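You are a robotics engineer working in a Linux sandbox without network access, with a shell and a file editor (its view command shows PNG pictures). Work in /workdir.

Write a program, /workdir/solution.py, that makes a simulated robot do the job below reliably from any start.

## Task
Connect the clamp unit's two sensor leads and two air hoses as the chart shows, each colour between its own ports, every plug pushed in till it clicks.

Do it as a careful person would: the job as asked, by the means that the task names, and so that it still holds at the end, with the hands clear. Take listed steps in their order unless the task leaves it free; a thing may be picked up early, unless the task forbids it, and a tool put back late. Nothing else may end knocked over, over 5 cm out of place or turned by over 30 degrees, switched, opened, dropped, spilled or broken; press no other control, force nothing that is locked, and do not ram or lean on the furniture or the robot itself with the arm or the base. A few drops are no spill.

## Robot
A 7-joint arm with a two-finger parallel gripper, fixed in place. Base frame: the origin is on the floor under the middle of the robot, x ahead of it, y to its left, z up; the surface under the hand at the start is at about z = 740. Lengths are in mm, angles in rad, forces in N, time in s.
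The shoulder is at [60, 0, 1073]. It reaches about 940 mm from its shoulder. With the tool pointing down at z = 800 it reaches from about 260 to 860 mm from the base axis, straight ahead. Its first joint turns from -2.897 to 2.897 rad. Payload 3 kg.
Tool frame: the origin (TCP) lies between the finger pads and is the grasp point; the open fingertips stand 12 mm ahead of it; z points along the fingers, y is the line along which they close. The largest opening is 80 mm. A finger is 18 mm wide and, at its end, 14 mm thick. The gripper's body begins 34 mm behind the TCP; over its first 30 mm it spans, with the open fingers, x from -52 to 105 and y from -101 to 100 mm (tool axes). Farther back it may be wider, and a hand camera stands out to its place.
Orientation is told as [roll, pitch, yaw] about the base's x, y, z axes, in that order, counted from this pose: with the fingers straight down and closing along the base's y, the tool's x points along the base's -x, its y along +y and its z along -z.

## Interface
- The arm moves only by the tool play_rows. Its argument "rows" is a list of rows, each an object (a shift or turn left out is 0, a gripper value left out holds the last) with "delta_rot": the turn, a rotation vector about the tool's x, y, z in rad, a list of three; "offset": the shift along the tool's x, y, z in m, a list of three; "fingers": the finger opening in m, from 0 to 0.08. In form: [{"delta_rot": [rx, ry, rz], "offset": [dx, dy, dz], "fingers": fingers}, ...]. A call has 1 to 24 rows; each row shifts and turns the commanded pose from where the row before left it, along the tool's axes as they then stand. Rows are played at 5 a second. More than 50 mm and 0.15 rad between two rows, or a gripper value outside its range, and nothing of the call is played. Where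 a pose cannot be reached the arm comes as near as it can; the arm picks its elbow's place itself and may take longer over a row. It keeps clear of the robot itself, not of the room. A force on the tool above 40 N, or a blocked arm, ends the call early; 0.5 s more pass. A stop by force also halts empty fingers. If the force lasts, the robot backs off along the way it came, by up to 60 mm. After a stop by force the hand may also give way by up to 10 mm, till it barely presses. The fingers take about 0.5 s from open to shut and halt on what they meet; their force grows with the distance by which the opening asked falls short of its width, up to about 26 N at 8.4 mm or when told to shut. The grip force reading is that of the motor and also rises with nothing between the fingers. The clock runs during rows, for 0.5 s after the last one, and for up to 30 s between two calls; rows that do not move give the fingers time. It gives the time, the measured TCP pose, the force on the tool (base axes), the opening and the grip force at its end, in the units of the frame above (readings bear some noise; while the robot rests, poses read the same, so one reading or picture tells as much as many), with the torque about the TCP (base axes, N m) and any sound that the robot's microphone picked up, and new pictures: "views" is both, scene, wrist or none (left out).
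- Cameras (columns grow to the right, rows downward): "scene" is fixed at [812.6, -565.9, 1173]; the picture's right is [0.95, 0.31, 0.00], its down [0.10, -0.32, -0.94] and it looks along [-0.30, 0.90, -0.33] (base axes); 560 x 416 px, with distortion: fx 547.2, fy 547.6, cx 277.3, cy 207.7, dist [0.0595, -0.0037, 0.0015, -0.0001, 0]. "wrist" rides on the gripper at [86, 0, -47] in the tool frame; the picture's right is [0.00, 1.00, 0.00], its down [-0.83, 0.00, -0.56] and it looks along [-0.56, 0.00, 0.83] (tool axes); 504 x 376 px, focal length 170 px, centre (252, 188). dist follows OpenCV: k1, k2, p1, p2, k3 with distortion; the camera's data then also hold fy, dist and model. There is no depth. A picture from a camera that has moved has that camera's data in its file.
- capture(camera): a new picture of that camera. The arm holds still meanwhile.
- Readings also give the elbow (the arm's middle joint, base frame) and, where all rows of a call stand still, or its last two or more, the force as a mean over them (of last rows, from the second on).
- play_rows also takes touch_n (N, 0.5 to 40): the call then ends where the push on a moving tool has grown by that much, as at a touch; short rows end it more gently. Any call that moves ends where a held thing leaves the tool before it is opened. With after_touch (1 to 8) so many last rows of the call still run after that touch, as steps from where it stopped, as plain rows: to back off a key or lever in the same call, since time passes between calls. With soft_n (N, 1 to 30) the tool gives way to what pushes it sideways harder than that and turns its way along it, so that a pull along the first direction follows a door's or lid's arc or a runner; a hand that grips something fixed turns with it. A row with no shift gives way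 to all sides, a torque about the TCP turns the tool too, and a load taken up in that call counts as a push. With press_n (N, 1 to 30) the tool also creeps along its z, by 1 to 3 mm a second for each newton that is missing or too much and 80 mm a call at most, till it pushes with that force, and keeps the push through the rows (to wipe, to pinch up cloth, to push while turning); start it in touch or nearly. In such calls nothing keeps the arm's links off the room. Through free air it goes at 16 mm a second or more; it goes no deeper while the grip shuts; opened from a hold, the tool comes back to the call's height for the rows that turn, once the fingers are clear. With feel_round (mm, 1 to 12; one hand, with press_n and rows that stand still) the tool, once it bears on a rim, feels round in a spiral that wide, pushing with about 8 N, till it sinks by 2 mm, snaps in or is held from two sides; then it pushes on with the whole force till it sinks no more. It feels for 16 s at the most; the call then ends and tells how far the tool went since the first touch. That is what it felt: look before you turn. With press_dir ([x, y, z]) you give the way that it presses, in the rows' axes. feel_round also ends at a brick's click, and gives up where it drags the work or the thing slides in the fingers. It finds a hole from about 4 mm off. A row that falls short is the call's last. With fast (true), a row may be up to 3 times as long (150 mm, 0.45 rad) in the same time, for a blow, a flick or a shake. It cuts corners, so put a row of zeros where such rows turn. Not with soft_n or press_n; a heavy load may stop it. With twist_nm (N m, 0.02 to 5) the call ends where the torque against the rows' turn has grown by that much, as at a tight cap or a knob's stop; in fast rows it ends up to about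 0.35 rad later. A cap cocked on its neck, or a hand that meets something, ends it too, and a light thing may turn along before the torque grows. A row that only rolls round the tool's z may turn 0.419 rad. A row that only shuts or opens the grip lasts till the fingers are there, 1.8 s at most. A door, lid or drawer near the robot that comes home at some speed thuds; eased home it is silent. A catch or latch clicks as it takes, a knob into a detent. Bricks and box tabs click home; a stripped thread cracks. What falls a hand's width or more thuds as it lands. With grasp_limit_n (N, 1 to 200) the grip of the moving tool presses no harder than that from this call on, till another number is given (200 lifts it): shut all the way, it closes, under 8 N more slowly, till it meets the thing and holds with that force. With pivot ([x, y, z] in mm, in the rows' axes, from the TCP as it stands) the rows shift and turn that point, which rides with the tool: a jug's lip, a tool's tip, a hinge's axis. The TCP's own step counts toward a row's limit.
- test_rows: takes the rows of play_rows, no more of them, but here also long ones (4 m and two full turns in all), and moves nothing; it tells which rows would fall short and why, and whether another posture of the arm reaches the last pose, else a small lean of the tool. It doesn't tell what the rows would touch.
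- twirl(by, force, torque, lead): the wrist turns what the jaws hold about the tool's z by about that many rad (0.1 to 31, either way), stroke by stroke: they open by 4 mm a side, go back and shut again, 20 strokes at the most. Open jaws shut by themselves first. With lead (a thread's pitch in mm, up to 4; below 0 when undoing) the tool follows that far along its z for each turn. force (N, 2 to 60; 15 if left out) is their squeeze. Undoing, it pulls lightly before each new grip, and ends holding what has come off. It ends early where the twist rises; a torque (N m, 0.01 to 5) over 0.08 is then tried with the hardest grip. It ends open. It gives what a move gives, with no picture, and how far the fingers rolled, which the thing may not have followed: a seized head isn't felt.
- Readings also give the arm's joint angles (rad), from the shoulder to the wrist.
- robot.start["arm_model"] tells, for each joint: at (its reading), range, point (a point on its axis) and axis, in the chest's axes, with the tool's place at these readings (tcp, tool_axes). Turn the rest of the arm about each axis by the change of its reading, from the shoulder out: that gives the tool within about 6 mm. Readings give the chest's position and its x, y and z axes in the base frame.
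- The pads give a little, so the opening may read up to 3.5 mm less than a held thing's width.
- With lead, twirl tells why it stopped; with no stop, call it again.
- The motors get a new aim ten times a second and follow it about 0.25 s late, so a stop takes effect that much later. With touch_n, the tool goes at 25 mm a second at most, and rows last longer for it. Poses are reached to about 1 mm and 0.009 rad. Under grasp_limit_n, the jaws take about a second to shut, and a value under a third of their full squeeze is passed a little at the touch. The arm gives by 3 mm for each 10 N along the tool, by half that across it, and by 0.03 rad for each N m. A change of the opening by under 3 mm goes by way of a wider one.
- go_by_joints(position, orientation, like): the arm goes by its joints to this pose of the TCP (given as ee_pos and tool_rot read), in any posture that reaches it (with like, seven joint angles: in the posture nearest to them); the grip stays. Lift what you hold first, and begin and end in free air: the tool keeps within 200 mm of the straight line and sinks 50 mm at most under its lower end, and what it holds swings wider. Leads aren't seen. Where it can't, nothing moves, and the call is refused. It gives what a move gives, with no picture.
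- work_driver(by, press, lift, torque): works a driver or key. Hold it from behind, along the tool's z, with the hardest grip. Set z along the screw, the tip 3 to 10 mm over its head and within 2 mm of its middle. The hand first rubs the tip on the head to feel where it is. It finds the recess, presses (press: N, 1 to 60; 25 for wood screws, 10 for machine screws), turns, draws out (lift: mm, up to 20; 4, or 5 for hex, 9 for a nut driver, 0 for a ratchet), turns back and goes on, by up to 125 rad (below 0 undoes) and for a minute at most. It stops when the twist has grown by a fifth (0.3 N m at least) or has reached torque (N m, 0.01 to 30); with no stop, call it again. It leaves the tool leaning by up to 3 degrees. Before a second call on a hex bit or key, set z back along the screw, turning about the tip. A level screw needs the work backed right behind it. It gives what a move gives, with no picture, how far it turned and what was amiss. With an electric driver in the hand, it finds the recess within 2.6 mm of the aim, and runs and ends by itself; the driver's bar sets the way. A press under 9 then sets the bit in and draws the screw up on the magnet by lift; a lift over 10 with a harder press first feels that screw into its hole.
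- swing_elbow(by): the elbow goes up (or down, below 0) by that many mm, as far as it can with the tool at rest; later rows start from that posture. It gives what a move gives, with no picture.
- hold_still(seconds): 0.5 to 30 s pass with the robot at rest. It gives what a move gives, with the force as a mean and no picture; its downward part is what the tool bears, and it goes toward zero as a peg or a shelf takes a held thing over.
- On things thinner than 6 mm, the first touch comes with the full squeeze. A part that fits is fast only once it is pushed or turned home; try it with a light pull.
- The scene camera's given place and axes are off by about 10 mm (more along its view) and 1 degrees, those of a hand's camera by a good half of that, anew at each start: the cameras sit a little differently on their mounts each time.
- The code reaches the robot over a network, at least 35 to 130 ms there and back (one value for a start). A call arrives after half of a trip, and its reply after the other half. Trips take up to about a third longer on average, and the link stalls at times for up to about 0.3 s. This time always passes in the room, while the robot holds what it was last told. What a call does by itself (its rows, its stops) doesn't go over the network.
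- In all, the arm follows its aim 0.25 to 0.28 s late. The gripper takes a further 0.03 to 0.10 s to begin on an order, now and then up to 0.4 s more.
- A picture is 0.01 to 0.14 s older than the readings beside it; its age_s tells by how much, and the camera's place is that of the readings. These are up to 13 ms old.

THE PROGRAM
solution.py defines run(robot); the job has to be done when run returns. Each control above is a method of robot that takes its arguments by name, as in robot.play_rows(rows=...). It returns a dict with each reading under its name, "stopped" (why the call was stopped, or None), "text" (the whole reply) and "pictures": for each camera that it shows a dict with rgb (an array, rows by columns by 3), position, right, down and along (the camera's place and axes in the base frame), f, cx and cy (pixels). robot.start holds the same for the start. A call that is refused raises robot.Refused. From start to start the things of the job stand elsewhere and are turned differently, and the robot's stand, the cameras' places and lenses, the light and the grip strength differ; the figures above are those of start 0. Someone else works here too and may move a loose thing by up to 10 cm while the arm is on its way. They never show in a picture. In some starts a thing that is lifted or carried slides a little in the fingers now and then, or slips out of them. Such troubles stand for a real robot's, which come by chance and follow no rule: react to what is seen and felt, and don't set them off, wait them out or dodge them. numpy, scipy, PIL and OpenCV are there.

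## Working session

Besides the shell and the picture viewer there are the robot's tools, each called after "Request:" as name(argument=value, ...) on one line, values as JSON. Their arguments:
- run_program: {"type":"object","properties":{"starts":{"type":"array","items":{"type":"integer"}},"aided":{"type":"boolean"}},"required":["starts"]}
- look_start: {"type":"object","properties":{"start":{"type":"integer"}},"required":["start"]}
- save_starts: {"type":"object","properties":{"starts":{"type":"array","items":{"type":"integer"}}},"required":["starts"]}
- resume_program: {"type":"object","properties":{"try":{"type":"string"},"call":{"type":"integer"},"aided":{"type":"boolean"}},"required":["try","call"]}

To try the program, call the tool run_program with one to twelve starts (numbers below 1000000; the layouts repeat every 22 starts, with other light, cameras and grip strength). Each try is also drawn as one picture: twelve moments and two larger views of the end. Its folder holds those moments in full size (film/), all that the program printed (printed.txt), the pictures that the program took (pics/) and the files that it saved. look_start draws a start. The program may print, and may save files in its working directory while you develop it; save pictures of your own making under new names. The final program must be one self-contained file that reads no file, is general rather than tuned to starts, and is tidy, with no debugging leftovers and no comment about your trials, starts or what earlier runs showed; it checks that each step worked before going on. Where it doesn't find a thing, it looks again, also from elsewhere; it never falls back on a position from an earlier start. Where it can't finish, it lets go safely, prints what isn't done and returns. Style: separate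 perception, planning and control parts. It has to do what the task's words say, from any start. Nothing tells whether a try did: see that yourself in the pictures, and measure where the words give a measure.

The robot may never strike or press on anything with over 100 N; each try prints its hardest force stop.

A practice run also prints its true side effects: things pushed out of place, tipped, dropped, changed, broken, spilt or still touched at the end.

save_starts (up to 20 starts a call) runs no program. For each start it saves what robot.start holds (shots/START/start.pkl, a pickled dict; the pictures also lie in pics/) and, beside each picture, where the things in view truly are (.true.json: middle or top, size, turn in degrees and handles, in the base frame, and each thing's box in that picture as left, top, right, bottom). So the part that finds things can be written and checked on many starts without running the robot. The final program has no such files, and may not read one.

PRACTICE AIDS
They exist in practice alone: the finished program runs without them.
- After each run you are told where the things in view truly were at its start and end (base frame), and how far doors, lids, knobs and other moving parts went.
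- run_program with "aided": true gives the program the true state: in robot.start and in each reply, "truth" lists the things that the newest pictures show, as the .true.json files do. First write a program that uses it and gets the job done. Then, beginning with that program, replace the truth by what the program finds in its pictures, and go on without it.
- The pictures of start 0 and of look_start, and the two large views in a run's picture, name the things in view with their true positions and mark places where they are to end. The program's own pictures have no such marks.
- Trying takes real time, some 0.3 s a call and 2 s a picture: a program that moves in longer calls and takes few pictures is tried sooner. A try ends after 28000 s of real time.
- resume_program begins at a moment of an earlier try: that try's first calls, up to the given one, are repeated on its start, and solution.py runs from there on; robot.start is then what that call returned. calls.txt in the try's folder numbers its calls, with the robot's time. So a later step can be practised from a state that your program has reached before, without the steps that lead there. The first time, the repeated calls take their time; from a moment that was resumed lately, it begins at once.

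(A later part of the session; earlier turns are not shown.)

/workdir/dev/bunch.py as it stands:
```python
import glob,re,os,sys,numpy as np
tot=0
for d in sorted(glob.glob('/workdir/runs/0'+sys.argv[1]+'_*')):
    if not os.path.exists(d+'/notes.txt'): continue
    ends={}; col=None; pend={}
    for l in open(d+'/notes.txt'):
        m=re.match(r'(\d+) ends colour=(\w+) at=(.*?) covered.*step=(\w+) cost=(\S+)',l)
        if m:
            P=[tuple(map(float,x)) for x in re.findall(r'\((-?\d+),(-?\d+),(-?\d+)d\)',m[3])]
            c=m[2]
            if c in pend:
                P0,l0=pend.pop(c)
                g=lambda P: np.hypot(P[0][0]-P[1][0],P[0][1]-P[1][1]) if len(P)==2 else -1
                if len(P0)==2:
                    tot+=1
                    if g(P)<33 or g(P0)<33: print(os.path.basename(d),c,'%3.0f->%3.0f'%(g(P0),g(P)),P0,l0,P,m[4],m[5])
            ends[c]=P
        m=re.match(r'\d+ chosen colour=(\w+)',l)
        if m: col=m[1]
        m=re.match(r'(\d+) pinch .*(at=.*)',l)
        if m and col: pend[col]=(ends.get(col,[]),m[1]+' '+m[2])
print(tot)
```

```bash
cd /workdir && cp -r src bak/src_027; python3 - <<'E'
import glob,re,os
for d in sorted(glob.glob('/workdir/runs/027_*')):
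    N=open(d+'/notes.txt').read()
    crossed=re.findall(r'crossed colour=(\w+)',N)
    N=N[N.index('crossing done'):]
    seq=[]
    for l in N.splitlines():
        m=re.match(r'(\d+) chosen colour=(\w)\w+ kind=(\w+) rise=(\S*) cost=(\S+)',l)
        if m: seq.append(m[2]+('G' if m[3]=='Grasp' else 'P' if m[4]=='90.00' else 'd' if float(m[5])<100 else 'D'))
        if ' trouble ' in l: seq[-1]+='!'
    print(os.path.basename(d),crossed,' '.join(seq))
E
cd dev; python3 bunch.py 27 | sed 's/\.0//g' | cut -c5-40 | tr '\n' ';'
```

```text
027_start0 ['yellow', 'green'] gP gG gG yP yG yG bd bG bG rd rG rG
027_start11 ['yellow', 'red'] gG gG yP yP yG yG bd bG bG rG! rd rP rG rG
027_start12 ['yellow', 'green', 'red'] gP gP gG gG yP yG yG bG bd bG rP rG rG
027_start14 ['yellow', 'red'] gd gG! gG gG yP yP yG yG bG bd bG rG! rP rP rd rG rG
027_start18 ['yellow', 'red'] gG gd gG yP yG yd yG bG bd! bd! bD bD bD bD! bD bD rG rG bD bD bD bD bD bD bG
027_start20 ['yellow', 'red'] gd gG gd gG yP yG yG bG bd bG rP rP rG rG
027_start5 ['red'] yG yG gd gG gd gG bd bG bd bG rG! rd rP rP rG rG
027_start8 ['yellow', 'blue'] gG gG yG yG bP bP bG bG rG rG
start0 yellow  21-> 42 [(-161, -86, ;start11 yellow  36-> 28 [(-165, -68,;start11 yellow  28-> 99 [(-130, -88,;start11 red  20-> 41 [(599, -45, -12;start12 green  29-> 26 [(-55, -100, ;start12 green  26-> 95 [(-46, -93, 3;start12 red  25-> 43 [(577, -74, -0);start14 yellow  33-> 28 [(-207, 30, ;start14 yellow  28-> 96 [(-170, 25, ;start14 red  14-> 27 [(543, -54, 2),;start14 red  27-> 62 [(509, -65, -1);start20 yellow  29-> 43 [(-238, 47, ;start20 red  17-> 18 [(550, 6, -14),;start20 red  18-> 85 [(500, 16, -16);start5 red  23-> 34 [(551, -51, -16);start8 blue  21-> 17 [(419, -106, -4;start8 blue  17-> 40 [(410, -99, -47;;
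```

```bash
cd /workdir && cat build.sh && ls bak src && diff -r src bak/src_027 && echo same
```

```text
#!/bin/sh
# ./build.sh -> dev build with logging; ./build.sh final -> clean; ./build.sh stress "scramble unplug"
cd /workdir
cat src/[0-9]*.py > dev/sol.py
if [ "$1" = final ]; then grep -v '# DEV$' dev/sol.py > solution.py; else cat dev/sol.py dev/logwrap.py > solution.py; fi
if [ "$1" = stress ]; then echo "STRESS = '$2'" >> solution.py; cat dev/stress.py >> solution.py; fi
python3 -m py_compile solution.py
bak:
solution_025.py
src_009
src_010
src_012
src_015
src_018
src_019
src_023
src_024
src_027

src:
10_base.py
20_view.py
30_unit.py
40_chart.py
50_leads.py
60_plan.py
70_arm.py
80_survey.py
90_job.py
same
```

```bash
cd /workdir && ./build.sh final && wc solution.py && awk 'length>120' solution.py | wc -l && grep -n "note(\|keep(\|DEV\|STRESS\|truth" solution.py; python3 -c "import ast;ast.parse(open('solution.py').read())" && echo ok; python3 -m pyflakes solution.py 2>&1 | head
```

```text
 1903 10990 93353 solution.py
0
ok
python3.13: No module named pyflakes
```

```bash
cd /workdir && sed -n 1,520p solution.py
```

```text
"""Connect the clamp unit's sensor leads and air hoses as its wiring chart shows.

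The file has four parts: what is known of the equipment, perception, planning and control.
Lengths are in mm, angles in rad and forces in N.
"""
from contextlib import suppress
from dataclasses import dataclass, field, replace

import cv2
import numpy as np
from scipy import ndimage
from scipy.optimize import least_squares
from scipy.sparse.csgraph import dijkstra, minimum_spanning_tree
from scipy.spatial.transform import Rotation

# ======================================================================================
# Equipment
# ======================================================================================

UP = np.array([0.0, 0.0, 1.0])
BENCH_HEIGHT = 740.0                    # roughly; measured anew from the ports
SHOULDER = np.array([60.0, 0.0, 1073.0])
TOOL_DOWN = np.diag([-1.0, 1.0, -1.0])
FINGERTIP = 12.0                        # ahead of the TCP

# The unit's axes: x along the row of ports, y into them, z up, from the first port.
PORTS = {"sensor 1": 0.0, "sensor 2": 34.0, "hub 1": 78.0, "hub 2": 108.0, "hub 3": 138.0,
         "hub 4": 168.0, "valve A": 210.0, "valve B": 244.0, "cylinder 1": 286.0,
         "cylinder 2": 344.0}
PORT_HEIGHT = 52.0                      # over the bench
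UNIT_MIDDLE = 172.0
UNIT_BOXES = np.array([                 # lowest and highest corner
    [[-32, -12, -52], [388, 62, -42]],  # base plate
    [[-12, 0, -52], [46, 42, 19]],      # sensors
    [[46, 0, -52], [260, 75, 28]],      # hub and valve, with their feeds behind
    [[210, 14, 28], [244, 48, 44]],     # solenoid
    [[260, 0, -52], [360, 46, 22]],     # cylinder
    [[360, 10, -12], [388, 34, 12]],    # piston rod
], float)

# The chart's axes are like the unit's, from the middle of its foot; its board leans back.
CHART_WIDTH, CHART_LENGTH, CHART_DEPTH, CHART_LEAN = 420.0, 300.0, 195.0, np.radians(28)

# A lead's hue in degrees, and the saturation at its outline, with the bench taken as white.
LEAD_COLOURS = {"green": (136, 0.29), "yellow": (52, 0.46), "red": (0, 0.38), "blue": (220, 0.40)}
CABLE_RADIUS, CABLE_LENGTH = 2.0, 345.0
SAG_LENGTH = 125.0                      # of a cable, from a plug in its port down to the bench

# A plug's x points to its nose: boot, coloured sleeve, nut and nose follow each other.
BOOT_END, SLEEVE_END, NUT_START, NUT_FRONT = -23.0, -15.0, 4.0, 15.0
NOSE_LENGTH = {False: 10.0, True: 13.0}     # sensor plug and air plug
PLUG_RADIUS = 7.0
PLUG_SECTION = np.array([(7, 4), (4, 7), (-4, 7), (-7, 4), (-7, -4), (-4, -7), (4, -7), (7, -4)], float)


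class Trouble(Exception):
    """A step did not work."""


class OutOfReach(Trouble):
    """The arm fell short of a pose."""


def is_air_port(name):
    return name.startswith(("valve", "cylinder"))


def heading(yaw):
    return np.array([np.cos(yaw), np.sin(yaw), 0.0])


def yaw_of(vector):
    return float(np.arctan2(vector[1], vector[0]))


def wrap(angle):
    return (angle + np.pi) % (2 * np.pi) - np.pi


def ramp(x, low, high):
    return np.clip((x - low) / (high - low), 0.0, 1.0)


def lattice(*axes):
    """All combinations of the given values, one to a row."""
    return np.array(np.meshgrid(*axes, indexing="ij"), float).reshape(len(axes), -1).T


@dataclass
class Pose:
    """A place and its axes, which are the matrix's columns."""
    origin: np.ndarray
    axes: np.ndarray

    def to_world(self, points):
        return np.asarray(points, float) @ self.axes.T + self.origin

    def to_local(self, points):
        return (np.asarray(points, float) - self.origin) @ self.axes

    def carry(self, inner):
        return Pose(self.to_world(inner.origin), self.axes @ inner.axes)

    def inverse(self):
        return Pose(-self.origin @ self.axes, self.axes.T)

    def moved(self, shift):
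        return Pose(self.origin + shift, self.axes)

    def nudged(self, step):
        """Shifted and turned along its own axes by six numbers."""
        return self.carry(Pose(np.asarray(step[:3]), Rotation.from_rotvec(step[3:6]).as_matrix()))


def standing(origin, yaw):
    """The axes of a thing on the bench whose y, which leads into its front, has this yaw."""
    inward = heading(yaw)
    return Pose(np.asarray(origin, float), np.stack([np.cross(inward, UP), inward, UP], axis=1))


def tool_pose(position, yaw, pitch=0.0, roll=0.0):
    axes = Rotation.from_euler("xyz", [roll, pitch, yaw]).as_matrix() @ TOOL_DOWN
    return Pose(np.asarray(position, float), axes)


def tool_yaw(tool):
    return yaw_of(-tool.axes[:, 0])


def tool_pitch(tool):
    return float(np.arcsin(tool.axes[2, 0]))


def at_height(pose, height):
    return pose.moved(UP * (height - pose.origin[2]))


def facing(thing):
    return yaw_of(thing.axes[:, 1])


def lying(origin, yaw, pitch=0.0):
    """The pose of a plug whose nose points along this yaw."""
    return Pose(np.asarray(origin, float), Rotation.from_euler("yz", [pitch, yaw]).as_matrix())


@dataclass
class Solid:
    """A convex body: the points p with normals @ p <= limits."""
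    normals: np.ndarray
    limits: np.ndarray

    @classmethod
    def box(cls, frame, low, high):
        return cls(np.r_[np.eye(3), -np.eye(3)], np.r_[high, np.negative(low)].astype(float)).placed(frame)

    def placed(self, frame):
        normals = self.normals @ frame.axes.T
        return Solid(normals, self.limits + normals @ frame.origin)

    def distance(self, points):
        return (points @ self.normals.T - self.limits).max(-1)

    def blocks(self, eye, rays, margin=0.0):
        """Which rays from the eye run into the body."""
        slope = rays @ self.normals.T
        slope = np.where(np.abs(slope) < 1e-9, 1e-9, slope)
        meet = (self.limits + margin - self.normals @ eye) / slope
        enter = np.where(slope < 0, meet, 0.0).max(-1)
        return np.maximum(enter, 0.0) < np.where(slope > 0, meet, np.inf).min(-1)


def unit_solids(unit):
    return [Solid.box(unit, low, high) for low, high in UNIT_BOXES]


def chart_solid(chart):
    half, sin, cos = CHART_WIDTH / 2, np.sin(CHART_LEAN), np.cos(CHART_LEAN)
    normals = np.r_[np.eye(3), -np.eye(3), [[0, -cos, sin]]]
    return Solid(normals, np.array([half, CHART_DEPTH, CHART_LENGTH * cos, half, 2, 0, 2])).placed(chart)


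def hand_boxes(opening):
    """The hand's parts as boxes in the tool's axes: fingers first, then what is above them."""
    gap = opening / 2
    fingers = [((-9, gap, -10), (9, gap + 14, FINGERTIP)), ((-11, gap, -34), (11, gap + 26, -10))]
    fingers += [((low[0], -high[1], low[2]), (high[0], -low[1], high[2])) for low, high in fingers]
    return fingers + [((-22, -102, -55), (22, 102, -34)),       # body
                      ((-32, -104, -105), (32, 104, -55)),
                      ((-54, -18, -95), (-22, 18, -40)),        # block on its front
                      ((66, -22, -85), (114, 22, -34)),         # camera
                      ((-65, -90, -260), (65, 90, -105))]       # wrist


# ======================================================================================
# Perception
# ======================================================================================

@dataclass
class View:
    """A picture and its camera, whose axes are right, down and along."""
    rgb: np.ndarray
    camera: Pose
    focal: np.ndarray
    centre: np.ndarray
    radial: tuple = (0.0, 0.0)
    tool: Pose = None
    opening: float = 0.0

    @classmethod
    def of(cls, picture, tool=None, opening=0.0):
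        axes = np.array([picture["right"], picture["down"], picture["along"]], float).T
        camera = Pose(np.array(picture["position"], float), Rotation.from_matrix(axes).as_matrix())
        dist = picture.get("dist")
        return cls(np.asarray(picture["rgb"], np.float32), camera,
                   np.array([picture["f"], picture.get("fy", picture["f"])], float),
                   np.array([picture["cx"], picture["cy"]], float),
                   (0.0, 0.0) if dist is None else (dist[0], dist[1]), tool, opening)

    def mounted(self, mount):
        """The same picture, with the camera at this place on the tool."""
        return replace(self, camera=self.tool.carry(mount))

    def project(self, points):
        local = self.camera.to_local(points)
        flat = local[..., :2] / np.maximum(local[..., 2:], 1e-3)
        r2 = np.minimum((flat ** 2).sum(-1, keepdims=True), 4.0)
        return self.centre + self.focal * flat * (1 + self.radial[0] * r2 + self.radial[1] * r2 ** 2)

    def rays(self, pixels):
        flat = (np.asarray(pixels, float) - self.centre) / self.focal
        flat = flat / (1 + self.radial[0] * (flat ** 2).sum(-1, keepdims=True))
        return np.concatenate([flat, np.ones_like(flat[..., :1])], -1) @ self.camera.axes.T

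    def on_plane(self, pixels, point, normal=UP):
        rays = self.rays(pixels)
        depth = (point - self.camera.origin) @ normal / (rays @ normal)
        return self.camera.origin + rays * depth[..., None]

    def shows(self, pixels, margin=1.0):
        height, width = self.rgb.shape[:2]
        return ((pixels >= margin) & (pixels <= np.array([width, height]) - 1 - margin)).all(-1)

    def sample(self, image, points, method=cv2.INTER_LINEAR):
        """The image's values where a two-dimensional array of points shows; 0 outside."""
        pixels = np.clip(self.project(points), -50, 5000).astype(np.float32)
        return cv2.remap(image, pixels, None, method)


def plane_grid(frame, across, upward, step):
    """Points in a frame's x-z plane, as the rows and columns of a picture."""
    x, z = np.meshgrid(np.arange(across[0], across[1] + step / 2, step),
                       np.arange(upward[0], upward[1] + step / 2, step))
    return frame.to_world(np.stack([x, np.zeros_like(x), z], -1))


def peak_offset(before, peak, after):
    bend = before - 2 * peak + after
    return 0.5 * (before - after) / bend if bend < 0 else 0.0


# -------------------------------------------------------------------------- the clamp unit

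UNIT_PAINT = (                          # places that are teal, dark, blue and light
    [(x, y, 19) for x in (0, 34) for y in (4, 22, 34)],
    [(x, y, 28) for x in (70, 93, 123, 153, 178) for y in (6, 28)] + [(227, 30, 44)],
    [(200, 6, 28), (227, 6, 28), (252, 6, 28), (200, 25, 28), (252, 25, 28), (227, 0, 0)],
    [(x, -35, -52) for x in (20, 90, 160, 230, 300)] + [(315, 20, 20)])
RING_RADII = {False: (5.4, 9.0), True: (4.6, 8.4)}      # white and brass
RING_REACH = 10.5
BENCH_TINT = np.array([1.03, 1.0, 0.91], np.float32)    # red, green and blue


def balanced(rgb):
    """A picture without its camera's colour cast, judged by its light parts, which are mostly bench."""
    lightness = rgb.min(2)
    light = np.median(rgb[lightness >= np.percentile(lightness, 60)], axis=0) + 1
    return rgb * (BENCH_TINT * light[1] / light)


def paint_maps(view):
    """How teal, dark, blue and light each pixel is, from 0 to 1."""
    smooth = cv2.GaussianBlur(balanced(view.rgb), (0, 0), 0.8)
    red, green, blue = cv2.split(smooth)
    value = smooth.max(2) + 8
    level = value / np.percentile(value, 80)
    teal = (ramp((green - red) / value, 0.25, 0.45) * ramp((blue - red) / value, 0.08, 0.22)
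            * ramp((green - blue) / value, 0.0, 0.08))
    bluish = ramp((blue - red) / value, 0.1, 0.25) * ramp((blue - green) / value, 0.02, 0.12)
    plain = (1 - teal) * (1 - bluish)
    return teal, ramp(level, 0.5, 0.35) * plain, bluish, ramp(level, 0.5, 0.7) * plain


def place_points(places, height, points):
    """Points of a standing thing at each of many places (x, y, yaw): places by points by 3."""
    x, y, z = np.asarray(points, float).T
    cos, sin = np.cos(places[:, 2:]), np.sin(places[:, 2:])
    return np.stack([places[:, :1] + x * sin + y * cos, places[:, 1:2] - x * cos + y * sin,
                     np.broadcast_to(height + z, (len(places), len(x)))], -1)


def paint_score(painted, paint, places, height):
    """How well the views' colours agree with a painted thing at each place; 1 is full."""
    total = np.zeros(len(places))
    for view, maps in painted:
        shares = []
        for points, image in zip(paint, maps):
            pixels = view.project(place_points(places, height, points))
            inside = view.shows(pixels)
            column, row = np.moveaxis(np.where(inside[..., None], pixels + 0.5, 0).astype(int), -1, 0)
            shares.append((image[row, column] * inside).mean(1))
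        teal, dark, blue, light = shares
        total += (teal * dark + dark * blue + teal * blue) / 3 * (0.5 + 0.5 * light)
    return total / len(painted)


def best_place(painted, paint, height, around, spans):
    """Searches ever finer grids (reach, step, turn, turn's step) for a painted thing."""
    score = 0.0
    for reach, step, turn, turn_step in spans:
        shifts = np.arange(-reach, reach + step / 2, step)
        places = around + lattice(shifts, shifts, np.arange(-turn, turn + turn_step / 2, turn_step))
        scores = paint_score(painted, paint, places, height)
        score = scores.max()
        around = places[scores > 0.98 * score - 1e-9].mean(0) if step < 5 else places[scores.argmax()]
    return score, around


def find_unit(views):
    """The unit's rough pose by its colours, and how well it fits; the teal sensors lead to it."""
    height = BENCH_HEIGHT + PORT_HEIGHT
    painted = [(view, paint_maps(view)) for view in views]
    best = (0.0, None)
    for view, maps in painted:
        _, _, stats, middles = cv2.connectedComponentsWithStats((maps[0] > 0.5).astype(np.uint8))
        for area, middle in zip(stats[1:, cv2.CC_STAT_AREA], middles[1:]):
            seed = view.on_plane(middle, UP * (height + 13))
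            if area < 8 or view.rays(middle)[2] > -0.1 or np.linalg.norm(seed[:2]) > 1200:
                continue
            score, place = best_place(painted, UNIT_PAINT, height, np.r_[seed[:2], yaw_of(seed)],
                                      [(50, 10, 1.6, 0.07), (10, 2, 0.07, 0.0175)])
            if score > best[0]:
                best = (score, standing([place[0], place[1], height], place[2]))
    return best


def ring_response(view, frame, across, upward, step, brass):
    """How much each place of a frame's x-z plane looks like the middle of a port's ring."""
    reach = np.ceil(RING_REACH / step) * step
    grid = plane_grid(frame, (across[0] - reach, across[1] + reach),
                      (upward[0] - reach, upward[1] + reach), step)
    patch = view.sample(view.rgb, grid, cv2.INTER_CUBIC)
    signal = patch[..., 0] - patch[..., 2] if brass else patch[..., 0].copy()
    steps = np.arange(-reach, reach + step / 2, step)
    radius = np.hypot(*np.meshgrid(steps, steps))
    inner, outer = RING_RADII[brass]
    ring = cv2.GaussianBlur(((radius > inner) & (radius < outer)).astype(np.float32), (0, 0), 0.5 / step)
    response = cv2.matchTemplate(signal, ring, cv2.TM_CCOEFF_NORMED,
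                                 mask=(radius < RING_REACH).astype(np.float32))
    return np.where(np.abs(response) <= 1.0, response, 0.0).astype(np.float32)


def lock_on_ports(view, unit):
    """Moves a rough pose of the unit so that its row of ports falls on the rings in the view.

    The height is left free, as it takes up the error of a camera not yet calibrated.
    """
    across, upward = (-60.0, 405.0), (-36.0, 36.0)
    shifts = np.arange(-30.0, 31.0, 2.5)
    places = np.r_[unit.origin[:2], facing(unit)] + lattice(shifts, shifts, np.arange(-0.1, 0.101, 0.0125))
    heights = unit.origin[2] + np.arange(-15.0, 16.0, 3.0)
    total = np.zeros((len(heights), len(places)))
    for brass in (False, True):
        response = ring_response(view, unit, across, upward, 1.0, brass)
        response = cv2.GaussianBlur(cv2.dilate(response, np.ones((3, 3))), (0, 0), 0.7)
        ports = [(x, 0, 0) for name, x in PORTS.items() if is_air_port(name) == brass]
        for level, height in enumerate(heights):
            pixels = view.project(place_points(places, height, ports))
            local = unit.to_local(view.on_plane(pixels, unit.origin, unit.axes[:, 1]))
            total[level] += ndimage.map_coordinates(
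                response, [local[..., 2] - upward[0], local[..., 0] - across[0]], order=1).sum(1)
    level, best = np.unravel_index(total.argmax(), total.shape)
    return total.max() / len(PORTS), standing([*places[best, :2], heights[level]], places[best, 2])


def find_rings(view, unit, reach, least=0.85):
    """The pixel of each port whose ring shows whole within some mm of where it is expected."""
    step = 0.3
    reach = round(reach / step) * step
    found = {}
    for name, x in PORTS.items():
        if not view.shows(view.project(unit.to_world([x, 0, 0])), 14):
            continue
        response = ring_response(view, unit, (x - reach, x + reach), (-reach, reach), step, is_air_port(name))
        row, column = np.unravel_index(response.argmax(), response.shape)
        inside = 0 < row < response.shape[0] - 1 and 0 < column < response.shape[1] - 1
        if inside and response[row, column] > least:
            across = column + peak_offset(*response[row, column - 1:column + 2])
            upward = row + peak_offset(*response[row - 1:row + 2, column])
            found[name] = view.project(unit.to_world([x - reach + across * step, 0, upward * step - reach]))
    return found


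def calibrate(views, unit, given_mount):
    """Fits the hand camera's true mount and the unit's pose to the rings seen from many poses.

    Returns the mount, the unit, the misfit in pixels and how many views took part.
    """
    def unpack(x):
        return given_mount.nudged(x[:6]), standing(unit.origin + x[6:9], facing(unit) + x[9])

    def misfits(x, sightings):
        mount, pose = unpack(x)
        return np.concatenate([(view.mounted(mount).project(pose.to_world(ports)) - pixels).ravel()
                               for view, ports, pixels in sightings])

    spread = np.array([6, 6, 6, 0.012, 0.012, 0.012, 30, 30, 10, 0.1])
    x = np.zeros(10)
    for reach, least in ((11.0, 0.8), (6.0, 0.8), (2.5, 0.85)):
        mount, pose = unpack(x)
        sightings = []
        for view in views:
            rings = find_rings(view.mounted(mount), pose, reach, least)
            if rings:
                sightings.append((view, [(PORTS[name], 0, 0) for name in rings], np.array(list(rings.values()))))
        if not sightings:
            return given_mount, unit, np.inf, 0
        x = least_squares(lambda y: np.r_[misfits(y, sightings), 0.3 * y / spread], x,
                          x_scale=spread, loss="soft_l1", f_scale=0.4).x
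    return (*unpack(x), float(np.sqrt(np.mean(misfits(x, sightings) ** 2))), len(sightings))


# ------------------------------------------------------------------------- the wiring chart

def on_board(points):
    """From (across, up the board) to the chart's axes."""
    across, up = np.moveaxis(np.asarray(points, float), -1, 0)
    return np.stack([across, up * np.sin(CHART_LEAN), up * np.cos(CHART_LEAN)], -1)


CHART_PAINT = tuple(on_board(lattice(across, up)) for across, up in (
    ((-172, -156, -140, -124), (199, 212, 226)),
    ((-103, -77, -48, -19, 8), (173, 187, 226)),
    ((24, 51, 78), (173, 187, 226)),
    ((-183, -148, -113, 16, 87, 135), (178, 200, 220))))
CHART_DOTS = {name: 0.955 * x - 165.0 for name, x in PORTS.items()}
CHART_LINES = np.arange(146.0, 162.0, 3.0)      # under the drawn blocks, where the lines run


def colour_maps(rgb, white):
    """For each lead's colour, how strongly each pixel has it; 1 is as at a plug's outline."""
    hue, saturation, value = cv2.split(cv2.cvtColor((rgb / white).astype(np.float32), cv2.COLOR_RGB2HSV))
    saturation = saturation * ramp(value, 0.08, 0.22)
    return {colour: (ramp(np.abs((hue - own + 180) % 360 - 180), 30, 18) * saturation / edge).astype(np.float32)
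            for colour, (own, edge) in LEAD_COLOURS.items()}


def find_chart(views, unit):
    """The chart's pose, sought behind the unit, and how well it fits."""
    bench = unit.origin[2] - PORT_HEIGHT
    painted = [(view, paint_maps(view)) for view in views]
    around = np.r_[unit.to_world([UNIT_MIDDLE, 170, 0])[:2], facing(unit)]
    score, place = best_place(painted, CHART_PAINT, bench, around,
                              [(260, 10, 0.6, 0.075), (30, 2, 0.24, 0.02), (5, 1, 0.04, 0.005)])
    return score, standing([place[0], place[1], bench], place[2])


def read_chart(view, chart):
    """Each colour's two ports, by the lines under the drawn ports; None if they make no sense."""
    paper = view.sample(view.rgb, chart.to_world(on_board(lattice(np.arange(-190, 190, 4), CHART_LINES)))[None])
    maps = colour_maps(view.rgb, np.maximum(np.percentile(paper[0], 70, axis=0), 1.0))
    wiring = {colour: [] for colour in LEAD_COLOURS}
    for name, dot in CHART_DOTS.items():
        strip = on_board(lattice(CHART_LINES, dot + np.arange(-11.0, 12.0))[:, ::-1])
        strip = chart.to_world(strip).reshape(len(CHART_LINES), -1, 3)
        shares = {colour: np.median(view.sample(image, strip).max(1)) for colour, image in maps.items()}
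        colour = max(shares, key=shares.get)
        if shares[colour] > 0.4:
            wiring[colour].append(name)
    if all(len(ports) == 2 and is_air_port(ports[0]) == is_air_port(ports[1]) for ports in wiring.values()):
        return wiring
    return None


# ------------------------------------------------------------------------- leads and plugs

def prism(start, end, section, end_section=None):
    end_section = section if end_section is None else end_section
    return np.r_[np.c_[np.full(len(section), start), section], np.c_[np.full(len(end_section), end), end_section]]


CIRCLE = np.array([[np.cos(a), np.sin(a)] for a in np.linspace(0, 2 * np.pi, 10, endpoint=False)])
SLEEVE = prism(SLEEVE_END, NUT_START, PLUG_SECTION)
NUT = prism(NUT_START, NUT_FRONT, PLUG_SECTION)
BOOT = prism(BOOT_END, SLEEVE_END, 3.0 * CIRCLE, 4.2 * CIRCLE)
TAIL = prism(BOOT_END - 14, BOOT_END, CABLE_RADIUS * CIRCLE)
WHOLE_PLUG = np.r_[SLEEVE, NUT, BOOT]


def depth_inside(view, corners, pixels):
    """How many pixels inside the outline of a convex body each pixel lies."""
    flat = view.project(corners)
    hull = flat[cv2.convexHull(flat.astype(np.float32), returnPoints=False)[:, 0]]
    sides = np.roll(hull, -1, 0) - hull
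    inward = sides[:, ::-1] * [-1, 1] / np.maximum(np.linalg.norm(sides, axis=1, keepdims=True), 1e-9)
    return (pixels @ inward.T - (inward * hull).sum(1)).min(1)


def coloured_share(view, plug, pixels):
    """How much of each pixel a plug at this pose would fill with its colour."""
    def cover(part):
        return ramp(depth_inside(view, plug.to_world(part), pixels), -0.9, 0.9)

    share = np.maximum(np.maximum(cover(SLEEVE), cover(BOOT)), cover(TAIL))
    if plug.to_local(view.camera.origin)[0] > NUT_START:
        share = share * (1 - cover(NUT))
    return share


def pixels_around(view, corners, margin):
```

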